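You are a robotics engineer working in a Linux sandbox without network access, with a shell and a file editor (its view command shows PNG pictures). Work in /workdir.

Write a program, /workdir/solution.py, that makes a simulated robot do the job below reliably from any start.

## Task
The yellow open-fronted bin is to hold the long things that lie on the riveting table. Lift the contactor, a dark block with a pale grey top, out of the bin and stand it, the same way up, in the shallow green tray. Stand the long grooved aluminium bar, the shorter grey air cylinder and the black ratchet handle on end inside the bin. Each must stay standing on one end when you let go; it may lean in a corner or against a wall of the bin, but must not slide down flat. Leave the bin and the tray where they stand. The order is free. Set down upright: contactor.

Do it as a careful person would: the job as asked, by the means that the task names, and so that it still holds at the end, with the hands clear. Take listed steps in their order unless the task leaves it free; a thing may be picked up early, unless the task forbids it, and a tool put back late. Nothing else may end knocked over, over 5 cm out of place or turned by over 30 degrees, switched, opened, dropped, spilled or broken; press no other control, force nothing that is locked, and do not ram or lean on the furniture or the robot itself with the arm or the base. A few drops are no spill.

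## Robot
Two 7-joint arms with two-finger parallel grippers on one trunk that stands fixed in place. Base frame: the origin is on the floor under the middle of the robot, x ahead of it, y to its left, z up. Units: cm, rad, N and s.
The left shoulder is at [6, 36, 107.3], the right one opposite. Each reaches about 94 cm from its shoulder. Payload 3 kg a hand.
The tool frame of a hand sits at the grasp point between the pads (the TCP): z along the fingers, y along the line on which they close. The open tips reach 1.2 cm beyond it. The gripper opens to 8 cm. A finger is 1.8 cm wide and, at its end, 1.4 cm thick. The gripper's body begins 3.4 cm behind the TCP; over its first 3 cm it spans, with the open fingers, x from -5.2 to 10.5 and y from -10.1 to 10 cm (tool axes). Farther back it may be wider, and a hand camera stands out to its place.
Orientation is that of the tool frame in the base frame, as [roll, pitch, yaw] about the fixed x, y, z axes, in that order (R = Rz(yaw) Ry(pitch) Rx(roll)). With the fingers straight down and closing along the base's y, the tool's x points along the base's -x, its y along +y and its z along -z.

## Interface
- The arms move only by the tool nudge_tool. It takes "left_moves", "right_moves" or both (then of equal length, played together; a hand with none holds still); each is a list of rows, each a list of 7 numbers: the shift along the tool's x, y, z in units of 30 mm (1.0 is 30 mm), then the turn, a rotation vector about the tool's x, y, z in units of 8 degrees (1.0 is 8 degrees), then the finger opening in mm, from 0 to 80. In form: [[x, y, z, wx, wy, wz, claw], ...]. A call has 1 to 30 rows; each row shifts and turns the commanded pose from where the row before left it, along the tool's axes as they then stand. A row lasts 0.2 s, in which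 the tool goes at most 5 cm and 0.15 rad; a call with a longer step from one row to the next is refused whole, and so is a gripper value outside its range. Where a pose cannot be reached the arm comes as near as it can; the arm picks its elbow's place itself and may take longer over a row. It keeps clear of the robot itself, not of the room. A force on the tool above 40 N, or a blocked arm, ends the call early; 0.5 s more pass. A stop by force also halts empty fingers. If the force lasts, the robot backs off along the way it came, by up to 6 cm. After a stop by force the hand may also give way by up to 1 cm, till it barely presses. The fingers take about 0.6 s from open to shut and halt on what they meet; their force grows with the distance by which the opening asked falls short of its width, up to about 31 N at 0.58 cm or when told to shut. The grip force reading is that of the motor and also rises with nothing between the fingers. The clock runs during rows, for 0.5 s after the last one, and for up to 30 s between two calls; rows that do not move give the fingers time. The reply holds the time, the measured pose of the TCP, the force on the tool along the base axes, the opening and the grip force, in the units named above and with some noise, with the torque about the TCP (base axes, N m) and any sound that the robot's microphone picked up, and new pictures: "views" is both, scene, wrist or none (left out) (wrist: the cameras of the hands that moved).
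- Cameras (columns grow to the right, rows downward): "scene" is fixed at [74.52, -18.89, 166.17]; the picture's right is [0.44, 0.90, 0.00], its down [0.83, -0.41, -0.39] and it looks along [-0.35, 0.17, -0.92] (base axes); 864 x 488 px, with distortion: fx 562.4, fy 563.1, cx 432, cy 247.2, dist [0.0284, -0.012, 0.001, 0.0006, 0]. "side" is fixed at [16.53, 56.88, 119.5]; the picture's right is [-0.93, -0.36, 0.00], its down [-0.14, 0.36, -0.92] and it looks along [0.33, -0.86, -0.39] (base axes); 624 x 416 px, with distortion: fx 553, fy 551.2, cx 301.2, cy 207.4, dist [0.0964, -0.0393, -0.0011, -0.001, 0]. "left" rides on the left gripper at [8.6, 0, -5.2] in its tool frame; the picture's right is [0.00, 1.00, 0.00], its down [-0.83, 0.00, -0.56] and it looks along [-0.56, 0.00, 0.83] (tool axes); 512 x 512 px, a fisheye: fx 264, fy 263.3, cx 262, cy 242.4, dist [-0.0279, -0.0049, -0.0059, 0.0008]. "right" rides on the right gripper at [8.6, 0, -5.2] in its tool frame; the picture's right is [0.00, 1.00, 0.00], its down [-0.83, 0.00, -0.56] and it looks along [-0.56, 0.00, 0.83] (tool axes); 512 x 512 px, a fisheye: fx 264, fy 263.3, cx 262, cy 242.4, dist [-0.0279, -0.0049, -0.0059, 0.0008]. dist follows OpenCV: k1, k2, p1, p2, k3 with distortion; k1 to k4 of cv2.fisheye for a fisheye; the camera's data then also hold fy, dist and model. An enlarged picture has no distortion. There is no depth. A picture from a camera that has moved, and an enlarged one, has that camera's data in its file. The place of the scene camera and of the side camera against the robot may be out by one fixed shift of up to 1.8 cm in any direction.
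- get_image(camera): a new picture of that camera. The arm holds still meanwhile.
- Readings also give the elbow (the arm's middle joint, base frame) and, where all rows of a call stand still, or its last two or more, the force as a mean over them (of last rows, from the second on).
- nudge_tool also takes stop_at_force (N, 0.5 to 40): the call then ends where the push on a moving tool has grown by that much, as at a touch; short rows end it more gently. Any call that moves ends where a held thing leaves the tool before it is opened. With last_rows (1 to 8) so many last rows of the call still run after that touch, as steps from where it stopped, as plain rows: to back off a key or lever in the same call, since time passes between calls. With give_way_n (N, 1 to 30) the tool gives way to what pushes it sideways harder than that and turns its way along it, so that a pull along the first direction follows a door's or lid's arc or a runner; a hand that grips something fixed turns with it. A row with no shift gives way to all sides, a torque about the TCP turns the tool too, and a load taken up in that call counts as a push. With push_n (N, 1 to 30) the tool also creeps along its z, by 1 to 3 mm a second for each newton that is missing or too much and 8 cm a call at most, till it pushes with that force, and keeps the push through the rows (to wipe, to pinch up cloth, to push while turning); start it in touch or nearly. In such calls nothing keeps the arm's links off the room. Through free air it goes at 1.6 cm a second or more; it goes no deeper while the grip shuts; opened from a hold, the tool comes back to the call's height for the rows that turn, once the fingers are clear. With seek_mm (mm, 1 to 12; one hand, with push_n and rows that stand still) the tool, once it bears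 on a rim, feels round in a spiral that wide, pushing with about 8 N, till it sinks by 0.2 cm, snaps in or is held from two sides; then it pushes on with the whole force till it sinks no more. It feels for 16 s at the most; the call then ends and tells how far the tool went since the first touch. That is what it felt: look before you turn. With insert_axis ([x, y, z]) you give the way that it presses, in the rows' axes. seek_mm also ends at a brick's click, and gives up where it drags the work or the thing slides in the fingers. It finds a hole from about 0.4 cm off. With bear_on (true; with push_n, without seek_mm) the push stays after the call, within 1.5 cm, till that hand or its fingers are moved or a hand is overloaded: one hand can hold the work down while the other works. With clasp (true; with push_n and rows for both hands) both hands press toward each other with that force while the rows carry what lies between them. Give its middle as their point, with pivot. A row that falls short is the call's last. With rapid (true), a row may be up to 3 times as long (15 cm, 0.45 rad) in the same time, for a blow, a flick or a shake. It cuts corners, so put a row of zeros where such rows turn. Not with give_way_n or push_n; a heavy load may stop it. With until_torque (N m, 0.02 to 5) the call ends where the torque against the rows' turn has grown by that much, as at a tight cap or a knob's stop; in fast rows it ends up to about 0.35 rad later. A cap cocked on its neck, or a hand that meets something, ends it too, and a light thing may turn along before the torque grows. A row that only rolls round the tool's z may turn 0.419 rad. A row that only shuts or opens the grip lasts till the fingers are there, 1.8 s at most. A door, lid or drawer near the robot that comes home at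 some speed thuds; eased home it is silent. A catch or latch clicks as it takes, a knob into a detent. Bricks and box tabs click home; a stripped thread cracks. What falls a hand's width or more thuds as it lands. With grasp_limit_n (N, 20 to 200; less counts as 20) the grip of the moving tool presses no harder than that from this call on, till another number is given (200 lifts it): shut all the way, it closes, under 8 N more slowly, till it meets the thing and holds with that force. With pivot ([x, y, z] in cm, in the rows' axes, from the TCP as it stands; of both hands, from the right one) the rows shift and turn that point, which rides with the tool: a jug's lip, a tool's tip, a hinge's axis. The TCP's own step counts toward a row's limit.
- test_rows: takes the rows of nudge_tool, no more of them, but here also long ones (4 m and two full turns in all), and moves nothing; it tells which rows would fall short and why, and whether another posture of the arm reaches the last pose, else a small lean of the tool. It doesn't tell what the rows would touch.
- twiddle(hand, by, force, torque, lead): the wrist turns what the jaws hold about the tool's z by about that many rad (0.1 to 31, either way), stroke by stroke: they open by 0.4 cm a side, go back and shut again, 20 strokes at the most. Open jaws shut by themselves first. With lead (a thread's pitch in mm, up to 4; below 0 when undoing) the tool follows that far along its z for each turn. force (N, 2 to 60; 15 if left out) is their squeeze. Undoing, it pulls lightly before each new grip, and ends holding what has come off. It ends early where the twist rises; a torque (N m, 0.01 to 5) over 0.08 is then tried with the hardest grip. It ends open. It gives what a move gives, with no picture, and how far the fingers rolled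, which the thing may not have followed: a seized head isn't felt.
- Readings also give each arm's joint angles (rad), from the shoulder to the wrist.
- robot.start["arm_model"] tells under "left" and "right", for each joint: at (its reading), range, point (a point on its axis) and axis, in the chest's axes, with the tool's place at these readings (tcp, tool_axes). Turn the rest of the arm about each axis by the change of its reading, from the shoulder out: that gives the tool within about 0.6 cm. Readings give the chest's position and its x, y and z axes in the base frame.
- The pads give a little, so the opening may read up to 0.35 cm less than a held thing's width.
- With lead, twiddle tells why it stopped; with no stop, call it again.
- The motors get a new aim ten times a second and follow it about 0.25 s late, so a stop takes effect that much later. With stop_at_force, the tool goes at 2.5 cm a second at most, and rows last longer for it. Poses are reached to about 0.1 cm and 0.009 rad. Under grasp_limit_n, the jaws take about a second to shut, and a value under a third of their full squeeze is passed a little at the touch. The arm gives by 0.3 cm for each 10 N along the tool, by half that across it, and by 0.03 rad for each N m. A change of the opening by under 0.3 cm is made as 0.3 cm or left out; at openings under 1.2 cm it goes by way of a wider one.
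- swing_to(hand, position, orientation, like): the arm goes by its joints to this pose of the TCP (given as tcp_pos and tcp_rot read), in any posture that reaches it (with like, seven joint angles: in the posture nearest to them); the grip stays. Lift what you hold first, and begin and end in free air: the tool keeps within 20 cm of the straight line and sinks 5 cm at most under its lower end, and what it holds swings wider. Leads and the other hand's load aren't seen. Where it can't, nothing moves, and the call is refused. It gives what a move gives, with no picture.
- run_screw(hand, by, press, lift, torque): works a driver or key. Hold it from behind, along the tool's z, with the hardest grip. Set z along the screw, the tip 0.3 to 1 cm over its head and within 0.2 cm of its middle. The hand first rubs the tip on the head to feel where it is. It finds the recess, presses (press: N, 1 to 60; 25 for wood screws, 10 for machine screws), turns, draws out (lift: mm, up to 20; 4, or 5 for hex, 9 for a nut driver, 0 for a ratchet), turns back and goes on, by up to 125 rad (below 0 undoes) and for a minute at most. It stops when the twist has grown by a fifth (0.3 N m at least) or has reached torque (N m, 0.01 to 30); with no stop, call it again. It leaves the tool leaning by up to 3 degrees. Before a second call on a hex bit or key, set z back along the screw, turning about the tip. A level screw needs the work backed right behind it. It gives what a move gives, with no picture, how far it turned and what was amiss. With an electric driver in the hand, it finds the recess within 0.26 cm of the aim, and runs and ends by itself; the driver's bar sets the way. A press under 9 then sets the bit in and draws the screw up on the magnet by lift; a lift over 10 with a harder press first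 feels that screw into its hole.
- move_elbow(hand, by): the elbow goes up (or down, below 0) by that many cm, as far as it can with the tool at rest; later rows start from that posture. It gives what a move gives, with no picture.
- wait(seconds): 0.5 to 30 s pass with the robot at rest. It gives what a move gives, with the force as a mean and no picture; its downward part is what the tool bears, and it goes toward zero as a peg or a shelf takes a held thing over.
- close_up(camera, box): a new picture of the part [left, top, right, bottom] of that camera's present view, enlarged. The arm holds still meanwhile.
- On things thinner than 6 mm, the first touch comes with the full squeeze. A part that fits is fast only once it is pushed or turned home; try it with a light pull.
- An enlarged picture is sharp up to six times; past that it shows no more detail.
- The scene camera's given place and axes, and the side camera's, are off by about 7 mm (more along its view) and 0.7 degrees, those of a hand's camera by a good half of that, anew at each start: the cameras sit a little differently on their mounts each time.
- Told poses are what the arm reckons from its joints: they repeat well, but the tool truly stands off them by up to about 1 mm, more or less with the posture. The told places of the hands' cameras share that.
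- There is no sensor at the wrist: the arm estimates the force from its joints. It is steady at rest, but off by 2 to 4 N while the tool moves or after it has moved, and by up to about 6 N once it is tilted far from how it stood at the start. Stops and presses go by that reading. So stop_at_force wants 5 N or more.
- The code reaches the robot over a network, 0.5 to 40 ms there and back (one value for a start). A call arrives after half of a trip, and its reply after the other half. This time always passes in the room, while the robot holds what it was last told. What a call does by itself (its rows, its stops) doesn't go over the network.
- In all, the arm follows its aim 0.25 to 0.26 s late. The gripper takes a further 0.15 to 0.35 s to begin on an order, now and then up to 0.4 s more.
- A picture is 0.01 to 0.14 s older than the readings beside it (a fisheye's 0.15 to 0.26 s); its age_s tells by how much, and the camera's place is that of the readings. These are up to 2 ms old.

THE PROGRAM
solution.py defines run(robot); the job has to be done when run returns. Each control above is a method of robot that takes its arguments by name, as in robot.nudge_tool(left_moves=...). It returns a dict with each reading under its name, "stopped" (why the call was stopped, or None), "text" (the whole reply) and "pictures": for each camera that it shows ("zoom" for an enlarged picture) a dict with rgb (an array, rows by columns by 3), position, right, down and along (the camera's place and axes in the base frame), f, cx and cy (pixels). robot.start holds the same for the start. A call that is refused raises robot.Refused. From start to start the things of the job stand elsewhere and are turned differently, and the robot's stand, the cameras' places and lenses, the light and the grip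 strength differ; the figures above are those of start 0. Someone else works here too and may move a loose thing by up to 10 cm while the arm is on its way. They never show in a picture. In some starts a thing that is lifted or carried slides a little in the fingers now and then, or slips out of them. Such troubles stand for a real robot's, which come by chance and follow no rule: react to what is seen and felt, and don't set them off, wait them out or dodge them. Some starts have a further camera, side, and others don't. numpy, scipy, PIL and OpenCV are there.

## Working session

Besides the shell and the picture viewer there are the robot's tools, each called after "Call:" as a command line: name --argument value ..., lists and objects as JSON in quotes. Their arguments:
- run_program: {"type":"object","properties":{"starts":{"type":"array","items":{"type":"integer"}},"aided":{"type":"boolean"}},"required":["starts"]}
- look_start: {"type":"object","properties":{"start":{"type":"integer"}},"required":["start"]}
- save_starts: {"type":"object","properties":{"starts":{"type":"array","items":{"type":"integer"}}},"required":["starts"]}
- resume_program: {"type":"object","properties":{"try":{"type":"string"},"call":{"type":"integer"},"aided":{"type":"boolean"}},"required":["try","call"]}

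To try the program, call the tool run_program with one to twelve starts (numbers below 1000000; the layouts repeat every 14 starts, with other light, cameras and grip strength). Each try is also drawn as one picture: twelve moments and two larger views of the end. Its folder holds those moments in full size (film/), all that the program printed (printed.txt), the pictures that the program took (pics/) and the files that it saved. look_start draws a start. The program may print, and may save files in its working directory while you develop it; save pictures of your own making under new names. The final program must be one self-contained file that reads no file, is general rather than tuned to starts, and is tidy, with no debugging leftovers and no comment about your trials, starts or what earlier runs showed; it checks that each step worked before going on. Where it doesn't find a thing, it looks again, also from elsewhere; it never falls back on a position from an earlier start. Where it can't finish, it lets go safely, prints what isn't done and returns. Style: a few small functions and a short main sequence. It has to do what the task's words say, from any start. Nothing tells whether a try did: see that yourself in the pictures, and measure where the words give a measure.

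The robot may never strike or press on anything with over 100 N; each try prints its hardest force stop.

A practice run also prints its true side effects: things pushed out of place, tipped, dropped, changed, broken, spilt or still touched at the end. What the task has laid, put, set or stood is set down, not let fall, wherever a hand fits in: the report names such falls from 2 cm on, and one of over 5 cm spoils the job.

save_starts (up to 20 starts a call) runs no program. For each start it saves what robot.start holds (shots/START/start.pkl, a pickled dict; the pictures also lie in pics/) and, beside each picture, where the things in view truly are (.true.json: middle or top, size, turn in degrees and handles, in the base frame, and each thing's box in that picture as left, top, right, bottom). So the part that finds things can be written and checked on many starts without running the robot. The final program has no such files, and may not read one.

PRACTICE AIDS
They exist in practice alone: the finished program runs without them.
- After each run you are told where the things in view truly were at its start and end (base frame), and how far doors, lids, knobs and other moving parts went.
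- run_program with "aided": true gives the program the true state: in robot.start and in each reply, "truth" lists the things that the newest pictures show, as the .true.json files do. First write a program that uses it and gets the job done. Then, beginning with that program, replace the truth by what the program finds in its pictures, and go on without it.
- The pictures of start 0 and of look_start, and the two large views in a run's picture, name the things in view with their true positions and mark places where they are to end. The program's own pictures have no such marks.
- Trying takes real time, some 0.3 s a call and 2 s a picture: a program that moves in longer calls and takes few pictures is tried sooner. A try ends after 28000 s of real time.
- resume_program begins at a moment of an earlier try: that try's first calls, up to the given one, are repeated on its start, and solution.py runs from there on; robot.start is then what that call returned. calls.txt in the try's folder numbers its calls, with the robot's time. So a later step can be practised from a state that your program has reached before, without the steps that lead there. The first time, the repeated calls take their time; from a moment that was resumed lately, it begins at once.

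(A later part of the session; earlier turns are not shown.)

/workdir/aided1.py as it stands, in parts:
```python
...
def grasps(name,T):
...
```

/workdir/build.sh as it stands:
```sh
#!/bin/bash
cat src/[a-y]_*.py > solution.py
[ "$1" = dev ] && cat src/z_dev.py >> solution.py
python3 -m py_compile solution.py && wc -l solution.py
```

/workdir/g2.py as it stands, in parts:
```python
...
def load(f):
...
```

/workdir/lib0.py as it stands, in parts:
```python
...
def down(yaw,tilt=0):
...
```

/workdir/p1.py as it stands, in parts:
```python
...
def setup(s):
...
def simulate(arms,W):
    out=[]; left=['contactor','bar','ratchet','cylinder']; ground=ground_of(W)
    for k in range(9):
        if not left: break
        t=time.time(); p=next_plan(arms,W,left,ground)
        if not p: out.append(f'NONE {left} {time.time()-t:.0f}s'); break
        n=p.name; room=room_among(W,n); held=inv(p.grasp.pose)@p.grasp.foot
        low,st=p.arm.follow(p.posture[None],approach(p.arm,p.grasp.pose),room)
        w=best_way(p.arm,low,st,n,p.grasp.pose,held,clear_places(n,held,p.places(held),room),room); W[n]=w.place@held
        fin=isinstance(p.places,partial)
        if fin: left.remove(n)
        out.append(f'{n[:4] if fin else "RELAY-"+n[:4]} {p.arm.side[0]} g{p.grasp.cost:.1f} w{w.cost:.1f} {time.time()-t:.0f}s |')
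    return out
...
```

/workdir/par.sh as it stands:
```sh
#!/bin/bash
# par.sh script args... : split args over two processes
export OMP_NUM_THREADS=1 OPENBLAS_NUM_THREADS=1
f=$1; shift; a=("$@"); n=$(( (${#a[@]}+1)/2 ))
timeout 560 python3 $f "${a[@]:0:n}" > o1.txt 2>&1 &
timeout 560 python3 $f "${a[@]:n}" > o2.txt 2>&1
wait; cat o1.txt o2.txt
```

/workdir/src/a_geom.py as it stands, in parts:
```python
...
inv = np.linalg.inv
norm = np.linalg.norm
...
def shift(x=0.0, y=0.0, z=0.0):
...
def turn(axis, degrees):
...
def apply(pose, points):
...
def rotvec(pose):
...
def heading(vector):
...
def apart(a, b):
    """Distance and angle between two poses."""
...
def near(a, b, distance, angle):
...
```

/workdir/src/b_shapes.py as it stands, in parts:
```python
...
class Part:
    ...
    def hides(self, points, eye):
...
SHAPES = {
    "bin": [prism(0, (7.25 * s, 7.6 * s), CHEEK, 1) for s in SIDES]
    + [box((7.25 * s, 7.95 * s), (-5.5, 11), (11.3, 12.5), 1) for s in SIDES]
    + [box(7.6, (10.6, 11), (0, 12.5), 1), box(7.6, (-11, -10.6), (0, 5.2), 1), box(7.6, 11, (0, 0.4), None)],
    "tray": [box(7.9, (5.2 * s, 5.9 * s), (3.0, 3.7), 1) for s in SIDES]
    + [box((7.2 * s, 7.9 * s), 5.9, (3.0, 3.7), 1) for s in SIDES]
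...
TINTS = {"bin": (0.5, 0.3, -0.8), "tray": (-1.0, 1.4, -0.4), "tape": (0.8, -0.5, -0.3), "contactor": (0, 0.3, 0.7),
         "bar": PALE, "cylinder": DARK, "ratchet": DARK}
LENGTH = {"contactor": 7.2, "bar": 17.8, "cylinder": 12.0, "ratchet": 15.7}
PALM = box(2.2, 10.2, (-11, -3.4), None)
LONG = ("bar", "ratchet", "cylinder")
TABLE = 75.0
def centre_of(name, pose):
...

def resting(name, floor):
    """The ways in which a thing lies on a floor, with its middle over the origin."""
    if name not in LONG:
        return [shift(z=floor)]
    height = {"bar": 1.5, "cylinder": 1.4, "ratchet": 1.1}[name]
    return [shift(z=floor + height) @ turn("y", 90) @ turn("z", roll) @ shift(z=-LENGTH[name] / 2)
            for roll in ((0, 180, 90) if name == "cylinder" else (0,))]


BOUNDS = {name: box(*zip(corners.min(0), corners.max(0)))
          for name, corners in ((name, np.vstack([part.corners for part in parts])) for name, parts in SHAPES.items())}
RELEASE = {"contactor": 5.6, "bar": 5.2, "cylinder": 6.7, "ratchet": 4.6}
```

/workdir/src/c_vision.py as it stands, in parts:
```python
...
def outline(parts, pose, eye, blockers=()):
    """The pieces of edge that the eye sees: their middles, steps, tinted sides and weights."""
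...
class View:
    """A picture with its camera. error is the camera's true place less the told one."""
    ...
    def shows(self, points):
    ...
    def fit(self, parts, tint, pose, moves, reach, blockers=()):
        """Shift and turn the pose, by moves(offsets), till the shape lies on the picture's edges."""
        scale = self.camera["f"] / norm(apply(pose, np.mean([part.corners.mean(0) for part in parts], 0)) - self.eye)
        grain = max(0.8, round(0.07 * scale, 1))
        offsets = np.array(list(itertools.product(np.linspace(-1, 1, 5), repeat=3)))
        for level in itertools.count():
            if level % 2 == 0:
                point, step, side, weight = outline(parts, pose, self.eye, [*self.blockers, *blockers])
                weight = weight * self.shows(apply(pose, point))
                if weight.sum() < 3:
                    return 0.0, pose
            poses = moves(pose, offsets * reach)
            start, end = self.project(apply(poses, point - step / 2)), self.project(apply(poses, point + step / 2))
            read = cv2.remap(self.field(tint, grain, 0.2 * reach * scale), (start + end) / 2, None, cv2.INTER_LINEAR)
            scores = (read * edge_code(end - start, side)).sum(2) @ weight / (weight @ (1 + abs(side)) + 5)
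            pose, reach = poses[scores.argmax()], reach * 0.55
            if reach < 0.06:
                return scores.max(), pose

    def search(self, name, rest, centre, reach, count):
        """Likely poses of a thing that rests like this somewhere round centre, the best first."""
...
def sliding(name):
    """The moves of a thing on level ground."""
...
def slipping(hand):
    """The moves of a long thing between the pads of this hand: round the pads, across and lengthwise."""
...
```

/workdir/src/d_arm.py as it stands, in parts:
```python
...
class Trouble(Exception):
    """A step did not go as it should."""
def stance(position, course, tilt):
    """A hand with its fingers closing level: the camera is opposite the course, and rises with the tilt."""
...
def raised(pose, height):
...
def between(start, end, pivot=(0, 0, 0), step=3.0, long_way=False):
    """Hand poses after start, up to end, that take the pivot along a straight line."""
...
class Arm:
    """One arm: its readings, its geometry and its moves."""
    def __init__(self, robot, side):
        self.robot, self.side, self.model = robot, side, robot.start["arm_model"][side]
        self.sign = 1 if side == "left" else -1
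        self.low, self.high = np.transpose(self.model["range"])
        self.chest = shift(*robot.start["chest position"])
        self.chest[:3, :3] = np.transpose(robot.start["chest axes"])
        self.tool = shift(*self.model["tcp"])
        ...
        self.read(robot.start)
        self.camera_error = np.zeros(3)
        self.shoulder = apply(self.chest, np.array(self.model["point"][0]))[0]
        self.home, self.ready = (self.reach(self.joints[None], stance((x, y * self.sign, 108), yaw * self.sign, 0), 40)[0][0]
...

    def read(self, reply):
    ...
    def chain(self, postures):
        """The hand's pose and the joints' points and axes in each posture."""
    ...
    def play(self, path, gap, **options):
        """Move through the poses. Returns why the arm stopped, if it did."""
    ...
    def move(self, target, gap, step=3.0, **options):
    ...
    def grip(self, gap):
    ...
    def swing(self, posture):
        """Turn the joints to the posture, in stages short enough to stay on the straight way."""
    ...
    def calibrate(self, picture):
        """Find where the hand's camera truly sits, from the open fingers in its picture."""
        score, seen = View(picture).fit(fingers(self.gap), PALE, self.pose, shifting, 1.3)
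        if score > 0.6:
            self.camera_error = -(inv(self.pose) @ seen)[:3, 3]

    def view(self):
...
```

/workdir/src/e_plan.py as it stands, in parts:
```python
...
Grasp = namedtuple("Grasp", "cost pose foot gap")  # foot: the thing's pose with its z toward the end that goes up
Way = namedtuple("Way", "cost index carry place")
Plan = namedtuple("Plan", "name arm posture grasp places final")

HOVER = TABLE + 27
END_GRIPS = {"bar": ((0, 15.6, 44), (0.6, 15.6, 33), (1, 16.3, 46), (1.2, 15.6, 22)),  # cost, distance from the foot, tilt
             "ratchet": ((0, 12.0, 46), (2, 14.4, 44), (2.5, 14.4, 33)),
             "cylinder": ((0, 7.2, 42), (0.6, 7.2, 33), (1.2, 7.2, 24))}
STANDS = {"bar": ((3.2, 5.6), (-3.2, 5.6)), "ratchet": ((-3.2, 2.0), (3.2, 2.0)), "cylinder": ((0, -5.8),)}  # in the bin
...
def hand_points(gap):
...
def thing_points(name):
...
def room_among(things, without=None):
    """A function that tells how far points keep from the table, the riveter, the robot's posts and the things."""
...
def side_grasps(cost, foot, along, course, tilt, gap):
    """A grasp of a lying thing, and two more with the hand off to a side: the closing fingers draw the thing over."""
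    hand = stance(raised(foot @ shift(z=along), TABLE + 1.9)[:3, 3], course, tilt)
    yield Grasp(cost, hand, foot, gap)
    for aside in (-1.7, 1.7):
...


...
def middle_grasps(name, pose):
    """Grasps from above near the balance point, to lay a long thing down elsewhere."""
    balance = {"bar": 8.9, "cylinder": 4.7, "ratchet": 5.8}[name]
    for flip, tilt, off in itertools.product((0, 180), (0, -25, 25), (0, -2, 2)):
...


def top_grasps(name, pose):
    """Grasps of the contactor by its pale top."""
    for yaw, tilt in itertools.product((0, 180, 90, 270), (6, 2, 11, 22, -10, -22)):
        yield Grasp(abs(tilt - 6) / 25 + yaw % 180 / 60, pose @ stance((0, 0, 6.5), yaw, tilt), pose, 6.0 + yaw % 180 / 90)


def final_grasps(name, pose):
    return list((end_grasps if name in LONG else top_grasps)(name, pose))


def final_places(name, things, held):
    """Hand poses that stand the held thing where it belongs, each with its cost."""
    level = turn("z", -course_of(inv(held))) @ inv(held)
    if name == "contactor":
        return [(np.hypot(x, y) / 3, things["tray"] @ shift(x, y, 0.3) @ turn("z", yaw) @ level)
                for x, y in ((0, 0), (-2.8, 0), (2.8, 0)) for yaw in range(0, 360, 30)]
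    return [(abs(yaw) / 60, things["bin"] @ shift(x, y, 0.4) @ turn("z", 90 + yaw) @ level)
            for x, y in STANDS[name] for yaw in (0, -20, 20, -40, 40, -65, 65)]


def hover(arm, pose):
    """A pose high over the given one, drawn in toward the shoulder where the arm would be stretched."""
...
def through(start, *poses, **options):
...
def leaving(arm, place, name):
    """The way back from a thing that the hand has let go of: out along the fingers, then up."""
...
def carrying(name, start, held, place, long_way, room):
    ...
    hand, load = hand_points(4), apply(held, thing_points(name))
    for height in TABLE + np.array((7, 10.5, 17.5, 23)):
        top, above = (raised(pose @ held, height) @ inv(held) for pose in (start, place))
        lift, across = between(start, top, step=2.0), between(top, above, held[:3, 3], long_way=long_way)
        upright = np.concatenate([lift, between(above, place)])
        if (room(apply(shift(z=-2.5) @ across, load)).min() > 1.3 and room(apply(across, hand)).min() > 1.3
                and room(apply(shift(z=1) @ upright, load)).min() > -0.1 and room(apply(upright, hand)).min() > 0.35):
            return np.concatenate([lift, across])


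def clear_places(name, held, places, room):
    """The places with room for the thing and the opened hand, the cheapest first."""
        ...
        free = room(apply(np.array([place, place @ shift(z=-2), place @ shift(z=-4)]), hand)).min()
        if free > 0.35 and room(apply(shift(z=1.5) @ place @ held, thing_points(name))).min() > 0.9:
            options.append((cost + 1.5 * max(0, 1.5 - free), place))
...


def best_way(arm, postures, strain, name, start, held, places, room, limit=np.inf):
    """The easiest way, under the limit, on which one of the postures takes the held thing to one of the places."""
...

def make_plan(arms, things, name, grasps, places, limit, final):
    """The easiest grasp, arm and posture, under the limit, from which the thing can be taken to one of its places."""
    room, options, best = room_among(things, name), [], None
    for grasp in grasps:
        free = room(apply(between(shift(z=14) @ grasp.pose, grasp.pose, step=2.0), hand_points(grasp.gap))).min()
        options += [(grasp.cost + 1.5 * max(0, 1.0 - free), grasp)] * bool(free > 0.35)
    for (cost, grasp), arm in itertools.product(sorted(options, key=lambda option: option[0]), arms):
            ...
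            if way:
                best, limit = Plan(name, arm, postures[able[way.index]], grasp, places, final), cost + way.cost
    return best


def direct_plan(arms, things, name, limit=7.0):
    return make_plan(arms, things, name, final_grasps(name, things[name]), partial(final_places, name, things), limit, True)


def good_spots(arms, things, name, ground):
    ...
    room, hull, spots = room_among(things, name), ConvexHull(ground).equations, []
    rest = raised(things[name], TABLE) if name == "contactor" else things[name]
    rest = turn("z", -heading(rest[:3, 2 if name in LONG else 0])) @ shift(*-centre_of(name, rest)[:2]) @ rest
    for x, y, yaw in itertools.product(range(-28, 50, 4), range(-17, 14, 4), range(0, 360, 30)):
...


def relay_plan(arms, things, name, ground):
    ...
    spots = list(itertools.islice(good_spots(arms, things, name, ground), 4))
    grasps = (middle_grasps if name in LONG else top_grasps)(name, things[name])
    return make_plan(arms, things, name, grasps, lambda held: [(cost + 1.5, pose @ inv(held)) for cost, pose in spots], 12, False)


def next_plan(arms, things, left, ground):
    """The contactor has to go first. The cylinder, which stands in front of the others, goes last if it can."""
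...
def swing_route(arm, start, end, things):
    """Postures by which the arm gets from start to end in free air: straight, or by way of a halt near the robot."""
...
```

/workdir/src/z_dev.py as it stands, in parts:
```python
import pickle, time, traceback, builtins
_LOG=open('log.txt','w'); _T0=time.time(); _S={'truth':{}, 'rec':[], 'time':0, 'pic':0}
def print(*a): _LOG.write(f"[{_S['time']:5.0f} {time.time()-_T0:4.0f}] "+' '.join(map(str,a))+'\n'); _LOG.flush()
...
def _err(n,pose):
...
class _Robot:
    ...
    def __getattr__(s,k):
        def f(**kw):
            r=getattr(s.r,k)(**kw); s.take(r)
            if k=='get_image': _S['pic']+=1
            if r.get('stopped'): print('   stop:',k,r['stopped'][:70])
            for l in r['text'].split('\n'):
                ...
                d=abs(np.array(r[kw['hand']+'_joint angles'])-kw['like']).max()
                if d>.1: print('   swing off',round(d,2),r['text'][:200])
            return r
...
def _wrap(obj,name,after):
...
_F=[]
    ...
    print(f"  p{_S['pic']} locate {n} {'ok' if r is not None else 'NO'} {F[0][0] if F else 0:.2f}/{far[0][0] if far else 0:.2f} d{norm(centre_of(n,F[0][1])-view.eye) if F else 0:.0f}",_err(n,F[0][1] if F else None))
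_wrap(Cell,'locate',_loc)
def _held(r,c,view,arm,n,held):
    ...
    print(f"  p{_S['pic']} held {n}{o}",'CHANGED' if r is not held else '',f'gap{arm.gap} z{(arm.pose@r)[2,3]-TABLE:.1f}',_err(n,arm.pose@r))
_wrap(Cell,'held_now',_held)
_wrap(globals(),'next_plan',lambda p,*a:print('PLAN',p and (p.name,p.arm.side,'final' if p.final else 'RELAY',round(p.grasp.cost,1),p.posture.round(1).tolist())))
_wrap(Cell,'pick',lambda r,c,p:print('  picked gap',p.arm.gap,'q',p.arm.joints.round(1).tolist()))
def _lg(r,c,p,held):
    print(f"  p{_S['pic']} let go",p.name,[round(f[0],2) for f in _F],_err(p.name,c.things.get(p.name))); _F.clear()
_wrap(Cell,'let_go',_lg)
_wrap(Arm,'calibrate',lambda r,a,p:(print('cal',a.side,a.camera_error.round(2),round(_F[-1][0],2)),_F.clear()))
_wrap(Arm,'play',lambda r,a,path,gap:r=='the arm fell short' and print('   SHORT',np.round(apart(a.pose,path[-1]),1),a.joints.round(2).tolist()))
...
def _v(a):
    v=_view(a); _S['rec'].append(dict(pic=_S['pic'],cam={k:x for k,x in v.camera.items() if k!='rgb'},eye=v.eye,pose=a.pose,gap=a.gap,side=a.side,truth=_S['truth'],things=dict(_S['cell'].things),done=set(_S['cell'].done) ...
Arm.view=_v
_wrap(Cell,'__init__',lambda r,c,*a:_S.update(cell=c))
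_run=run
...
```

```bash
cd /workdir && cat > t5s.py <<'EOF'
import pickle,glob,numpy as np
R=[r for f in glob.glob('/tmp/t5_*.pkl') for r in pickle.load(open(f,'rb'))]
for n in ('bar','ratchet','cylinder'):
  for kind in ('scene','wrist'):
    A=[r for r in R if r[2]==n and (r[1]=='scene')==(kind=='scene')]
    for lam,mu in ((0,0),(.5,0),(.5,.5),(1,.5)):
        f=lambda r:(r[4]-lam*max(0,r[5]-.15))*r[6]**mu
        T={};Fa={}
        for r in A:
            k=r[:2]
            if r[3]<2: T[k]=max(T.get(k,0),f(r)) if r[6]>.6 else T.get(k,0)
            elif r[3]>7 and r[3]<99: Fa[k]=max(Fa.get(k,0),f(r))
        t=np.sort([x for x in T.values() if x]); fa=np.sort(list(Fa.values()))
        print(n,kind,lam,mu,'true',len(t),t[:4].round(2),np.median(t).round(2),'false',fa[-5:].round(2))
EOF
python3 t5s.py
```

```text
bar scene 0 0 true 19 [0.95 1.09 1.1  1.14] 1.37 false [0.98 0.98 1.   1.07 1.12]
bar scene 0.5 0 true 19 [0.95 1.09 1.1  1.14] 1.33 false [0.9  0.98 1.   1.07 1.11]
bar scene 0.5 0.5 true 19 [0.95 1.09 1.1  1.14] 1.33 false [0.76 0.81 0.82 0.86 1.02]
bar scene 1 0.5 true 19 [0.95 1.09 1.1  1.11] 1.31 false [0.76 0.81 0.82 0.86 1.  ]
bar wrist 0 0 true 32 [0.61 0.66 0.66 0.69] 0.84 false [0.68 0.7  0.75 0.94 1.4 ]
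bar wrist 0.5 0 true 32 [0.6  0.66 0.66 0.69] 0.81 false [0.65 0.65 0.67 0.94 1.39]
bar wrist 0.5 0.5 true 32 [0.6  0.66 0.66 0.67] 0.8 false [0.61 0.62 0.65 0.67 0.71]
bar wrist 1 0.5 true 32 [0.51 0.59 0.66 0.66] 0.79 false [0.53 0.56 0.59 0.67 0.71]
ratchet scene 0 0 true 20 [0.93 1.18 1.21 1.22] 1.31 false [0.44 0.51 0.76 0.77 0.83]
ratchet scene 0.5 0 true 20 [0.91 1.18 1.21 1.22] 1.31 false [0.44 0.51 0.67 0.74 0.78]
ratchet scene 0.5 0.5 true 20 [0.91 1.18 1.21 1.22] 1.31 false [0.44 0.48 0.67 0.74 0.78]
ratchet scene 1 0.5 true 20 [0.9  1.18 1.21 1.22] 1.31 false [0.44 0.48 0.59 0.7  0.74]
ratchet wrist 0 0 true 32 [0.78 0.85 0.88 0.89] 1.09 false [0.54 0.63 0.64 0.7  0.72]
ratchet wrist 0.5 0 true 32 [0.78 0.85 0.88 0.89] 1.07 false [0.54 0.61 0.61 0.63 0.72]
ratchet wrist 0.5 0.5 true 32 [0.78 0.85 0.87 0.88] 1.06 false [0.54 0.61 0.61 0.63 0.65]
ratchet wrist 1 0.5 true 32 [0.78 0.85 0.87 0.88] 1.05 false [0.52 0.54 0.59 0.63 0.65]
cylinder scene 0 0 true 20 [0.63 0.74 0.74 0.77] 0.88 false [0.47 0.48 0.53 0.6  0.69]
cylinder scene 0.5 0 true 20 [0.63 0.74 0.74 0.77] 0.88 false [0.42 0.45 0.51 0.51 0.69]
cylinder scene 0.5 0.5 true 20 [0.63 0.74 0.74 0.77] 0.88 false [0.42 0.45 0.5  0.51 0.59]
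cylinder scene 1 0.5 true 20 [0.63 0.74 0.74 0.77] 0.87 false [0.39 0.41 0.44 0.49 0.59]
cylinder wrist 0 0 true 22 [0.55 0.55 0.56 0.57] 0.76 false [0.7  0.72 0.79 0.89 0.92]
cylinder wrist 0.5 0 true 22 [0.55 0.55 0.56 0.57] 0.76 false [0.58 0.62 0.7  0.78 0.79]
cylinder wrist 0.5 0.5 true 22 [0.54 0.55 0.55 0.55] 0.74 false [0.47 0.5  0.5  0.51 0.56]
cylinder wrist 1 0.5 true 22 [0.54 0.55 0.55 0.55] 0.74 false [0.46 0.5  0.5  0.51 0.56]
```

```bash
cd /workdir && python3 - <<'EOF'
import re
def sub(path, old, new):
    s=open(path).read(); assert s.count(old)==1,(path,old,s.count(old)); open(path,'w').write(s.replace(old,new))
# shapes
s=open('src/b_shapes.py').read()
a=s.index('def resting('); b=s.index('BOUNDS =')
s=s[:a]+'''def upright(pose):
    return pose[2, 2] > 0.7


def resting(name, fallen):
    """The ways in which a thing rests on the table, with its middle over the origin. A fallen one may rest any way."""
    standing = [shift(z=TABLE + 0.2 * (name == "contactor"))]
    lying = [shift(z=TABLE + height) @ turn("y", 90) @ turn("z", roll) @ shift(z=-LENGTH[name] / 2)
             for roll, height in LYING.get(name, ())]
    return standing + lying if fallen else lying if name in LONG else standing


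'''+s[b:]
s=s.replace('PALM = box','''LYING = {"contactor": ((0, 2.15), (90, 3.5)), "bar": ((0, 1.5),), "ratchet": ((0, 1.1),),  # roll, height of the axis
         "cylinder": ((0, 1.4), (180, 1.4), (90, 1.4))}
PALM = box''')
open('src/b_shapes.py','w').write(s)
# vision
sub('src/c_vision.py','''                return scores.max(), pose
''','''                return scores.max() * np.sqrt(weight.sum() / outline(parts, pose, self.eye)[3].sum()), pose
''')
sub('src/c_vision.py','''        """Shift and turn the pose, by moves(offsets), till the shape lies on the picture's edges."""''',
'''        """Shift and turn the pose, by moves(offsets), till the shape lies on the picture's edges. Returns how well
        it does so, which is less for a partly hidden shape, and the pose."""''')
# planning
P='src/e_plan.py'
sub(P,'"name arm posture grasp places final"','"name arm posture grasp grasps places final"')
sub(P,'''             "cylinder": ((0, 7.2, 42), (0.6, 7.2, 33), (1.2, 7.2, 24))}''','''             "cylinder": ((0, 7.2, 42), (0.6, 7.2, 33), (1.2, 7.2, 24)),
             "contactor": ((0, 6.5, 44), (0.6, 6.5, 33))}''')
sub(P,'''    hand = stance(raised(foot @ shift(z=along), TABLE + 1.9)[:3, 3], course, tilt)''','''    hand = stance(raised(foot @ shift(z=along), max(foot[2, 3], TABLE + 1.9))[:3, 3], course, tilt)''')
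sub(P,'''    balance = {"bar": 8.9, "cylinder": 4.7, "ratchet": 5.8}[name]''','''    balance = {"bar": 8.9, "cylinder": 4.7, "ratchet": 5.8, "contactor": 6.5}[name]''')
s=open(P).read()
a=s.index('def top_grasps('); b=s.index('def final_places(')
s=s[:a]+'''def top_grasps(name, pose):
    """Grasps of a standing thing near its top."""
    grips = ([(cost, along, tilt - 90) for cost, along, tilt in END_GRIPS[name]] if name in LONG
             else [(abs(tilt - 6) / 25, 6.5, tilt) for tilt in (6, 2, 11, 22, -10, -22)])
    for yaw, (cost, along, tilt) in itertools.product((0, 180, 90, 270), grips):
        yield Grasp(cost + yaw % 180 / 60, pose @ stance((0, 0, along), yaw, tilt), pose, RELEASE[name] + 0.4 + yaw % 180 / 90)


def final_grasps(name, pose):
    return list((top_grasps if upright(pose) else end_grasps)(name, pose))


def relay_grasps(name, pose):
    return list((top_grasps if upright(pose) else middle_grasps)(name, pose))


'''+s[b:]
open(P,'w').write(s)
sub(P,'(7, 10.5, 17.5, 23)','(7, 10.5, 14, 17, 20, 23)')
sub(P,'''        upright = np.concatenate([lift, between(above, place)])''','''        ends = np.concatenate([lift, between(above, place)])''')
sub(P,'''room(apply(shift(z=1) @ upright, load)).min() > -0.1 and room(apply(upright, hand)).min() > 0.35''','''room(apply(shift(z=1) @ ends, load)).min() > -0.1 and room(apply(ends, hand)).min() > 0.35''')
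sub(P,'''        if free > 0.35 and room(apply(shift(z=1.5) @ place @ held, thing_points(name))).min() > 0.9:''',
'''        if free > 0.35 and room(apply(shift(z=1.5) @ place @ held, thing_points(name))).min() > (1.45 if name in LONG else 0.9):''')
sub(P,'''    for grasp in grasps:
        free = room(apply(between(shift(z=14) @ grasp.pose, grasp.pose, step=2.0), hand_points(grasp.gap))).min()
''','''    for grasp in grasps(name, things[name]):
        free = grasp_room(grasp, room)
''')
sub(P,'''def make_plan(''','''def grasp_room(grasp, room):
    """How far the open hand keeps from other things as it comes down to the grasp."""
    return room(apply(between(shift(z=14) @ grasp.pose, grasp.pose, step=2.0), hand_points(grasp.gap))).min()


def make_plan(''')
sub(P,'grasp, places, final), cost + way.cost','grasp, grasps, places, final), cost + way.cost')
sub(P,'final_grasps(name, things[name]), partial','final_grasps, partial')
sub(P,'''    rest = raised(things[name], TABLE) if name == "contactor" else things[name]
    rest = turn("z", -heading(rest[:3, 2 if name in LONG else 0]))''','''    rest = raised(things[name], TABLE) if upright(things[name]) else things[name]
    rest = turn("z", -heading(rest[:3, 0 if upright(rest) else 2]))''')
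sub(P,'''    grasps = (middle_grasps if name in LONG else top_grasps)(name, things[name])
    return make_plan(arms, things, name, grasps, lambda held: [(cost + 1.5, pose @ inv(held)) for cost, pose in spots], 12, False)''',
'''    return make_plan(arms, things, name, relay_grasps,
                     lambda held: [(cost + 1.5, pose @ inv(held)) for cost, pose in spots], 12, False)''')
EOF
cat > src/f_cell.py <<'EOF'


# ---------------------------------------------------------------- what lies where

SURE = {"bin": 0.5, "tray": 0.5, "tape": 0.9, "contactor": 0.55, "bar": 0.72, "cylinder": 0.56, "ratchet": 0.68}
ORDER = ("contactor", *LONG)


def travel(arms, arm, posture, things):
    """Take the empty hand to the posture while the other arm waits at home."""
    for mover, goal in [(other, other.home) for other in arms if other is not arm] + [(arm, posture)]:
        route = [] if abs(mover.joints - goal).max() < 0.03 else swing_route(mover, mover.joints, goal, things)
        if route is None:
            raise Trouble("there is no free way for the arm")
        for halt in route:
            mover.swing(halt)


class Table:
    """The poses of the things, as far as they have been seen."""

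    def __init__(self, robot, arms):
        self.robot, self.arms = robot, arms
        self.things, self.seen_from = {}, {}
        self.placed, self.fallen, self.sought, self.mistakes = set(), set(), set(), []
        self.scene_error = self.ground = None

    def others(self, name):
        return [(SHAPES[other], pose) for other, pose in self.things.items() if other != name]

    def forget(self, name, fallen=False):
        self.mistakes += [] if fallen else [(name, centre_of(name, self.things[name]))]
        self.fallen |= {name} if fallen else set()
        self.placed.discard(name)
        del self.things[name]

    def possible(self, name, pose):
        """Is the pose on the table in front of the riveter, and not inside another thing?"""
        if name == "bin" or "bin" not in self.things:
            return True
        x, y, _ = apply(inv(self.things["bin"]), centre_of(name, pose))[0]
        inside = room_among(self.things, name)(apply(shift(z=0.5) @ pose, thing_points(name))) < 0
        return -40 < x < 55 and -28 < y < 19 and inside.mean() < 0.05

    def locate(self, view, name, centre, reach):
        """The pose of a thing that rests somewhere round the centre, or None."""
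        known = [self.things[name]] if name in self.things else []
        guesses = known + [pose for rest in resting(name, name in self.fallen)
                           for pose in view.search(name, rest, centre, reach, 3 + reach // 10) if self.possible(name, pose)]
        best, limit = None, SURE[name]
        for guess in guesses:
            score, pose = view.fit(SHAPES[name], TINTS[name], guess, sliding(name), 0.9, self.others(name))
            score -= 0.25 * sum(not known and other == name and norm(centre_of(name, pose) - spot) < 4
                                for other, spot in self.mistakes)
            if score > limit and (guess is guesses[0] or self.possible(name, pose)):
                best, limit = pose, score
        return best

    def view_over(self, spot):
        """A hand's view from above the spot, or None if no hand gets there."""
        for course, arm in itertools.product((0, -45, 45, -90), sorted(self.arms, key=lambda arm: -arm.sign * spot[1])):
            postures = arm.postures(hover(arm, stance((*spot[:2], TABLE), course, 0)))
            for posture in sorted(postures, key=lambda option: norm(option - arm.ready))[:6]:
                if swing_route(arm, arm.joints, posture, self.things) and swing_route(arm, posture, arm.home, self.things):
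                    travel(self.arms, arm, posture, self.things)
                    return arm.view()

    def overviews(self):
        """Views of the whole table: the fixed camera's first, then the hands' from several places."""
        travel(self.arms, self.arms[0], self.arms[0].home, self.things)
        error = np.zeros(3) if self.scene_error is None else self.scene_error
        yield View(self.robot.get_image(camera="scene")["pictures"]["scene"], error)
        yield from filter(None, map(self.view_over, ((40, 10), (32, -14))))
        if "bin" in self.things:
            spots = apply(self.things["bin"], np.array([(0, -4, 0), (20, -8, 0), (-16, -4, 0), (32, 4, 0)]))
            yield from filter(None, map(self.view_over, spots))

    def find_missing(self):
        """Look, from one place after another, for the things whose pose is not known."""
        views = self.overviews()
        while set(SHAPES) - {"tape"} - set(self.things) - self.sought and (view := next(views, None)):
            for name in [name for name in SHAPES if name not in self.things]:
                pose = self.locate(view, name, (58, 0), 42)
                if pose is not None:
                    self.things[name], self.seen_from[name] = pose, np.inf
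        if not {"bin", "tray"} <= set(self.things):
            raise Trouble("the bin or the tray is not to be seen")
        self.sought = set(SHAPES) - set(self.things)
        if self.ground is None:
            self.ground = np.vstack([apply(pose, BOUNDS[name].corners) if name in ("bin", "tray") else centre_of(name, pose)
                                     for name, pose in self.things.items()])[:, :2]

    def review(self, view, name):
        """Correct a thing's pose from a hand's view, if that is nearer than those before or shows it elsewhere."""
        old = self.things[name]
        pose = self.locate(view, name, centre_of(name, old), 12)
        if pose is None:
            return False
        if name == "bin" and self.scene_error is None:
            self.scene_error = (pose - old)[:3, 3]
            self.ground = self.ground + self.scene_error[:2]
            self.things.update({other: shift(*self.scene_error) @ place for other, place in self.things.items()
                                if self.seen_from[other] == np.inf})
        distance = norm(centre_of(name, pose) - view.eye)
        if distance < self.seen_from[name] or name in ORDER or norm((pose - old)[:3, 3]) > 1.5:
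            self.things[name], self.seen_from[name] = pose, distance
        return True

    def look_round(self, arm, names):
        """Take a hand's view, and correct the poses of those of the things that it shows well."""
        view = arm.view()
        for name in [name for name in self.things if name in names and name not in self.placed]:
            corners = apply(self.things[name], BOUNDS[name].corners)
            hidden = PALM.hides(apply(inv(arm.pose), corners), apply(inv(arm.pose), view.eye)[0])
            if view.shows(corners).all() and not hidden.any() and norm(corners.mean(0) - view.eye) < 42:
                self.review(view, name)
        return view

    def look_closer(self, names):
        """Look from nearby at one of the things that were only seen from afar. False if there is none."""
        for name in names:
            view = self.seen_from[name] == np.inf and self.view_over(centre_of(name, self.things[name]))
            if view:
                if not self.review(view, name):
                    self.forget(name)
                return True
        return False

    def stands(self, view, name):
        """Does the view show the thing where it was set down?"""
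        return view.fit(SHAPES[name], TINTS[name], self.things[name], sliding(name), 0.7, self.others(name))[0] > 0.3

    def in_hand(self, view, arm, name, held):
        """The held thing's pose in the hand: as before, unless the view shows that it has swung."""
        foot = apply(arm.pose @ held, np.array([(0, 0, 1.0)]))
        if name not in LONG or any(part.hides(apply(inv(pose), foot), apply(inv(pose), view.eye)[0])[0]
                                   for parts, pose in self.others(name) for part in parts):
            return held
        moves, fits = slipping(arm.pose), []
        for angle, slide in itertools.product((0, 10, -10, 22, -22, -35, -48, -62), (0, -1.8)):
            guess = moves(arm.pose @ held, np.array([(angle / 7, 0, slide)]))[0]
            score, pose = view.fit(SHAPES[name], TINTS[name], guess, moves, 1.0, self.others(name))
            now = inv(arm.pose) @ pose
            angle, slide = rotvec(now @ inv(held))[1], (inv(held) - inv(now))[2, 3]
            fits.append((score - 0.05 * min(abs(angle) / 4, 3) - 0.08 * abs(slide), angle))
        score, angle = max(fits)
        return held if score < 0.45 or abs(angle) < 3 else turn("y", angle) @ held
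EOF
cat > src/g_job.py <<'EOF'


# ---------------------------------------------------------------- the job

def pick(table, plan):
    """Come down on the thing, looking again on the way, and grip it. Returns its pose in the hand."""
    name, arm = plan.name, plan.arm
    travel(table.arms, arm, plan.posture, table.things)
    arm.grip(plan.grasp.gap)
    for height in (10, 4, 0):
        if not table.review(table.look_round(arm, set(SHAPES) - {name} if height == 10 else ()), name):
            table.forget(name)
            raise Trouble(f"the {name} is not where it was")
        grasp = min((grasp for grasp in plan.grasps(name, table.things[name]) if grasp.cost == plan.grasp.cost),
                    key=lambda grasp: sum(apart(grasp.pose, plan.grasp.pose)), default=None)
        if not grasp or not near(grasp.pose, plan.grasp.pose, 3, 8) or grasp_room(grasp, room_among(table.things, name)) < 0.2:
            raise Trouble(f"the {name} has to be taken another way")
        arm.move(shift(z=height) @ grasp.pose, grasp.gap, **({} if height == 10 else {"stop_at_force": 12}))
    arm.grip(0)
    if not 0.6 < arm.gap < 4.8:
        raise Trouble(f"the fingers missed the {name}")
    if table.review(arm.view(), name) and norm(centre_of(name, table.things[name]) - centre_of(name, grasp.foot)) > 1.5:
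        raise Trouble(f"the fingers hold the {name} in the wrong place")
    return inv(grasp.pose) @ grasp.foot


def check_hold(table, arm, name, held):
    """Make sure that the thing is still in the hand, and see how it sits there and where the bin and the tray are."""
    arm.play([arm.pose], 0)
    if arm.gap < 0.6:
        table.forget(name, fallen=True)
        raise Trouble(f"the {name} slipped out")
    table.things[name] = arm.pose @ held
    return table.in_hand(table.look_round(arm, ("bin", "tray")), arm, name, held)


def touch_down(arm, place):
    """Lower the held thing till it bears on something. True if that is the floor of the place: the thing may have
    slid down in the fingers, but a touch above the expected height has to be felt twice."""
    if arm.play(between(arm.pose, shift(z=3.2) @ place, step=1.0), 0, stop_at_force=10):
        return False
    for _ in range(4):
        before = arm.pose[2, 3]
        if not arm.play(between(arm.pose, shift(z=-0.9) @ place, step=0.15), 0, stop_at_force=6) or arm.gap < 0.6:
            return False
        if arm.pose[2, 3] < place[2, 3] + 0.6 or before - arm.pose[2, 3] < 0.4:
            return True
    return False


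def set_down(table, plan, held):
    """Carry the thing to its place and stand it there. If that fails, take it back along the way it came."""
    name, arm, came, failed = plan.name, plan.arm, [plan.arm.pose], []
    for attempt in range(6):
        room, before = room_among(table.things, name), held
        places = [goal for goal in plan.places(held) if not any(near(goal[1], other, 1, 5) for other in failed)]
        way = best_way(arm, arm.joints[None], np.zeros(1), name, arm.pose, held, clear_places(name, held, places, room), room)
        if way is None:
            break
        stopped = arm.play(way.carry, 0)
        if attempt == 0:
            came += list(way.carry[:np.argmin([sum(apart(pose, arm.pose)) for pose in way.carry]) + 1])
        held = check_hold(table, arm, name, held)
        if held is not before or not any(near(goal[1], way.place, 0.7, 3) for goal in plan.places(held)):
            continue
        if not stopped and touch_down(arm, way.place):
            held = check_hold(table, arm, name, held)
            if held is before:
                table.things[name] = raised(arm.pose @ held, (way.place @ held)[2, 3])
                return
        else:
            failed.append(way.place)
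            held = check_hold(table, arm, name, held)
    above = raised(arm.pose, max(arm.pose[2, 3], came[-1][2, 3]))
    arm.play(np.concatenate([through(arm.pose, above, came[-1]), came[::-1]]), 0, stop_at_force=10)
    table.forget(name, fallen=True)
    raise Trouble(f"the {name} could not be set down in its place")


def let_go(table, plan):
    """Open the fingers, draw back and see that the thing stays as it was set down."""
    name, arm, gap = plan.name, plan.arm, RELEASE[plan.name]
    way = leaving(arm, arm.pose, name)
    arm.grip(gap)
    arm.play(way[:8], gap)
    stands = table.stands(arm.view(), name)
    arm.move(way[-1], gap)
    if not (stands or table.stands(arm.view(), name)):
        table.forget(name, fallen=True)
        raise Trouble(f"the {name} did not stay as it was set down")
    table.placed |= {name} if plan.final else set()


def back_off(arm):
    """Open the hand and lift it clear."""
    if arm.pose[2, 3] < HOVER - 1:
        gap = max(arm.gap, 5.5)
        arm.grip(gap)
        arm.play(through(arm.pose, shift(z=min(10, HOVER - arm.pose[2, 3])) @ arm.pose, hover(arm, arm.pose)), gap)


def work_on(table):
    """Do the next step of the job. False when none is left that can be done."""
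    table.find_missing()
    left = [name for name in ORDER if name in table.things and name not in table.placed]
    plan = left and next_plan(table.arms, table.things, left, table.ground)
    if not plan:
        return table.look_closer(left)
    set_down(table, plan, pick(table, plan))
    let_go(table, plan)
    return True


def last_look(table):
    """Take the hands clear, and tell what is not seen in its place."""
    views = table.overviews()
    unseen = set(table.placed)
    for view in itertools.islice(views, 4):
        unseen = {name for name in unseen if not table.stands(view, name)}
        if not unseen:
            break
    travel(table.arms, table.arms[0], table.arms[0].home, table.things)
    return unseen


def run(robot):
    arms = [Arm(robot, side) for side in ("left", "right")]
    table, unseen = Table(robot, arms), set()
    for _ in range(30):
        try:
            if not work_on(table):
                unseen = last_look(table)
                break
        except (Trouble, robot.Refused) as trouble:
            print("Starting the step again:", trouble)
            for arm in arms:
                back_off(arm)
    for name in ORDER:
        if name not in table.placed or name in unseen:
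            print(f"Not done: the {name} is not seen standing in its place")
EOF
python3 - <<'EOF'
def sub(path, old, new):
    s=open(path).read(); assert s.count(old)==1,(path,old,s.count(old)); open(path,'w').write(s.replace(old,new))
sub('/workdir/src/d_arm.py','''        self.camera_error = np.zeros(3)
''','''        self.calibrate(robot.start["pictures"][side])
''')
sub('/workdir/src/d_arm.py','''        if score > 0.6:
            self.camera_error = -(inv(self.pose) @ seen)[:3, 3]
''','''        self.camera_error = -(inv(self.pose) @ seen)[:3, 3] * (score > 0.6)
''')
sub('/workdir/p1.py','fin=isinstance(p.places,partial)','fin=p.final')
EOF
time ./par.sh p1.py $(seq 0 13)
```

```text
0 cont r g0.0 w0.9 4s | bar l g1.0 w1.1 3s | RELAY-ratc l g0.0 w4.1 19s | ratc r g0.0 w3.7 3s | cyli l g0.0 w3.0 2s |
1 cont l g0.0 w0.8 1s | bar l g1.0 w1.0 2s | RELAY-ratc r g0.0 w3.7 21s | ratc l g0.0 w3.6 2s | cyli l g0.0 w1.8 1s |
2 cont l g0.0 w1.2 4s | bar l g1.0 w1.2 3s | ratc l g2.5 w4.0 6s | cyli l g0.6 w3.4 7s |
3 cont l g0.0 w1.5 4s | bar r g0.0 w1.3 2s | ratc r g0.0 w5.8 4s | RELAY-cyli r g0.0 w2.4 17s | cyli r g0.0 w3.8 3s |
4 cont l g0.0 w0.9 2s | bar r g0.0 w2.3 8s | RELAY-ratc l g0.0 w3.1 13s | ratc l g0.0 w3.9 2s | cyli l g1.2 w3.7 2s |
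5 cont r g0.6 w3.0 3s | bar l g0.0 w1.1 1s | ratc l g0.0 w2.7 1s | cyli l g0.0 w3.5 3s |
6 cont l g0.0 w1.0 2s | bar l g0.0 w1.2 1s | ratc l g2.0 w3.1 1s | cyli l g0.0 w2.4 2s |
7 cont l g0.0 w0.8 3s | bar l g0.0 w1.0 1s | ratc r g2.0 w2.7 4s | cyli r g0.0 w3.8 3s |
8 cont l g0.0 w1.4 3s | bar l g1.0 w1.1 3s | ratc l g2.0 w2.8 2s | cyli l g0.0 w2.4 1s |
9 cont l g0.0 w1.4 3s | bar l g3.0 w1.1 4s | ratc l g0.0 w4.4 2s | cyli l g0.6 w4.1 3s |
10 cont l g0.0 w1.1 3s | RELAY-bar l g0.0 w4.0 87s | bar l g0.6 w3.1 17s | RELAY-ratc r g0.0 w4.1 17s | ratc r g0.0 w3.7 2s | RELAY-cyli l g0.0 w2.6 10s | cyli r g0.0 w2.5 1s |
11 cont r g0.0 w1.0 1s | bar r g0.0 w2.5 11s | ratc r g0.0 w5.0 3s | cyli r g0.0 w4.5 3s |
12 cont l g0.0 w1.0 2s | bar l g0.0 w0.9 1s | ratc r g2.0 w2.5 2s | cyli l g0.0 w3.9 1s |
13 RELAY-cont l g0.0 w2.1 11s | cont r g0.0 w0.9 2s | bar l g0.0 w2.8 2s | ratc r g0.0 w3.0 0s | cyli r g0.0 w2.0 1s |
real	3m29.473s
user	5m57.332s
sys	0m0.476s
```

```bash
cd /workdir && python3 - <<'EOF'
def sub(path, old, new):
    s=open(path).read(); assert s.count(old)==1,(path,old,s.count(old)); open(path,'w').write(s.replace(old,new))
F='src/f_cell.py'; G='src/g_job.py'
sub(F,'''    def in_hand(''','''    def confirm(self, names, views):
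        """Go through the views till each of the things has been seen standing where it was set down."""
        while names and (view := next(views, None)):
            names = [name for name in names if not self.stands(view, name)]
        for name in names:
            self.forget(name, fallen=True)
        if names:
            raise Trouble(f"the {names[0]} did not stay as it was set down")

    def in_hand(''')
sub(G,'''    stands = table.stands(arm.view(), name)
    arm.move(way[-1], gap)
    if not (stands or table.stands(arm.view(), name)):
        table.forget(name, fallen=True)
        raise Trouble(f"the {name} did not stay as it was set down")
    table.placed |= {name} if plan.final else set()
''','''    view = arm.view()
    table.placed |= {name} if plan.final else set()
    arm.move(way[-1], gap)
    table.confirm([name], itertools.chain([view], table.overviews()))
''')
s=open(G).read()
a=s.index('def last_look(')
s=s[:a]+'''def run(robot):
    arms = [Arm(robot, side) for side in ("left", "right")]
    table = Table(robot, arms)
    for _ in range(30):
        try:
            if not work_on(table):
                table.confirm(table.placed, table.overviews())
                travel(arms, arms[0], arms[0].home, table.things)
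                break
        except (Trouble, robot.Refused) as trouble:
            print("Starting the step again:", trouble)
            for arm in arms:
                back_off(arm)
    for name in ORDER:
        if name not in table.placed:
            print(f"Not done: the {name} is not seen standing in its place")
'''
open(G,'w').write(s)
Z='src/z_dev.py'
s=open(Z).read()
s=s.replace("_wrap(Cell,'locate',_loc)","_wrap(Table,'locate',_loc)").replace("_wrap(Cell,'held_now',_held)","_wrap(Table,'in_hand',_held)")
s=s.replace("_wrap(Cell,'pick',lambda r,c,p:","_wrap(globals(),'pick',lambda r,c,p:")
a=s.index('def _lg('); b=s.index("_wrap(Arm,'calibrate'")
s=s[:a]+'''def _st(r,c,view,n):
    print(f"  p{_S['pic']} stands",n,r,round(_F[-1][0],2),_err(n,c.things.get(n))); _F.clear()
_wrap(Table,'stands',_st)
_wrap(globals(),'touch_down',lambda r,a,p:print('  touch',r,round(a.pose[2,3]-p[2,3],2)))
_wrap(globals(),'best_way',lambda r,a,ps,st,n,start,held,*x:r and a.gap<4.8 and len(ps)==1 and print('  way',len(r.carry),'top',round((r.carry@held)[:,2,3].max()-TABLE,1),'at',(inv(_S['cell'].things['bin'])@r.place@held)[:2,3].round(1)))
'''+s[b:]
s=s.replace("done=set(_S['cell'].done)","done=set(_S['cell'].placed)").replace("_wrap(Cell,'__init__'","_wrap(Table,'__init__'")
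s=s.replace("print('   stop:',k,r['stopped'][:70])","'force on the tool changed' in r['stopped'] or print('   stop:',k,r['stopped'][:70],[r.get(h+'_tcp_pos') for h in ('left','right') if h+'_moves' in kw])")
s=s.replace("if d>.1: print('   swing off',round(d,2),r['text'][:200])","if d>.2: print('   swing off',round(d,2))")
s=s.replace("if k=='get_image': _S['pic']+=1","""if k=='get_image': _S['pic']+=1; _S['calls'].append(_S['n'])
            _S['n']+=1""").replace("'pic':0}","'pic':0,'n':0,'calls':[]}")
open(Z,'w').write(s)
EOF
./build.sh dev; cat > t6.py <<'EOF'
from dev import *
from p1 import setup
for s in map(int,sys.argv[1:]):
    arms,W=setup(s); S=pickle.load(open(f'shots/{s}/start.pkl','rb')); T=Table(None,arms); v=View(S['pictures']['scene']); o=[]
    for n in SHAPES:
        p=T.locate(v,n,(58,0),42)
        if p is not None: T.things[n]=p; o.append(f"{n[:4]} {v.fit(SHAPES[n],TINTS[n],p,sliding(n),.1,T.others(n))[0]:.2f}"+('' if n not in W else '!' if norm(centre_of(n,p)-centre_of(n,W[n]))>3.5 else ''))
        else: o.append(n[:4]+' NONE')
    print(s,*o)
EOF
./par.sh t6.py $(seq 0 19)
```

```text
1081 solution.py
0 bin 1.01 tray 1.20 tape 1.18 cont 1.15 bar 1.17 cyli 0.92 ratc 1.17
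1 bin 1.04 tray 0.94 tape NONE cont 1.02 bar 1.41 cyli 0.88 ratc 1.30
2 bin 1.05 tray 1.17 tape NONE cont 1.19 bar 1.17 cyli 0.77 ratc 1.37
3 bin 0.91 tray 0.95 tape 1.12 cont 1.04 bar 1.49 cyli 0.75 ratc 1.28
4 bin 0.77 tray 0.91 tape 1.11 cont 1.07 bar 1.22 cyli 1.00 ratc 1.47
5 bin 0.86 tray 1.04 tape 1.28 cont 1.09 bar 1.49 cyli 0.91 ratc 1.45
6 bin 0.93 tray 0.69 tape NONE cont 1.15 bar 1.08 cyli 0.87 ratc 1.52
7 bin 0.93 tray 0.93 tape 1.20 cont 1.06 bar 1.14 cyli 0.63 ratc 1.31
8 bin 0.99 tray 0.96 tape 1.29 cont 1.03 bar 1.37 cyli 0.83 ratc 0.93
9 bin 0.94 tray 0.91 tape NONE cont 0.95 bar 1.39 cyli 0.85 ratc 1.25
10 bin 1.04 tray 1.09 tape 1.27 cont 1.21 bar 1.53 cyli 0.74 ratc 1.51
11 bin 0.96 tray 0.88 tape NONE cont 0.91 bar 0.95 cyli 0.90 ratc 1.21
12 bin 1.01 tray 0.94 tape NONE cont 1.05 bar 1.58 cyli 0.94 ratc 1.34
13 bin 0.86 tray 1.21 tape NONE cont 1.09 bar 1.10 cyli 0.82 ratc 1.23
14 bin 1.05 tray 1.03 tape 0.97 cont 1.00 bar 0.81! cyli 0.82 ratc 1.30
15 bin 0.97 tray 1.15 tape 1.33 cont 1.20 bar 1.19 cyli 0.98 ratc 1.35
16 bin 1.03 tray 0.73 tape NONE cont 1.00 bar 1.31 cyli 0.88 ratc 1.44
17 bin 0.88 tray 1.33 tape 1.30 cont 1.13 bar 1.47 cyli 0.94 ratc 1.25
18 bin 0.79 tray 1.13 tape NONE cont 1.14 bar 1.43 cyli 0.89 ratc 1.34
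19 bin 1.01 tray 0.56 tape NONE cont 0.91 bar 1.42 cyli 0.90 ratc 1.21
```

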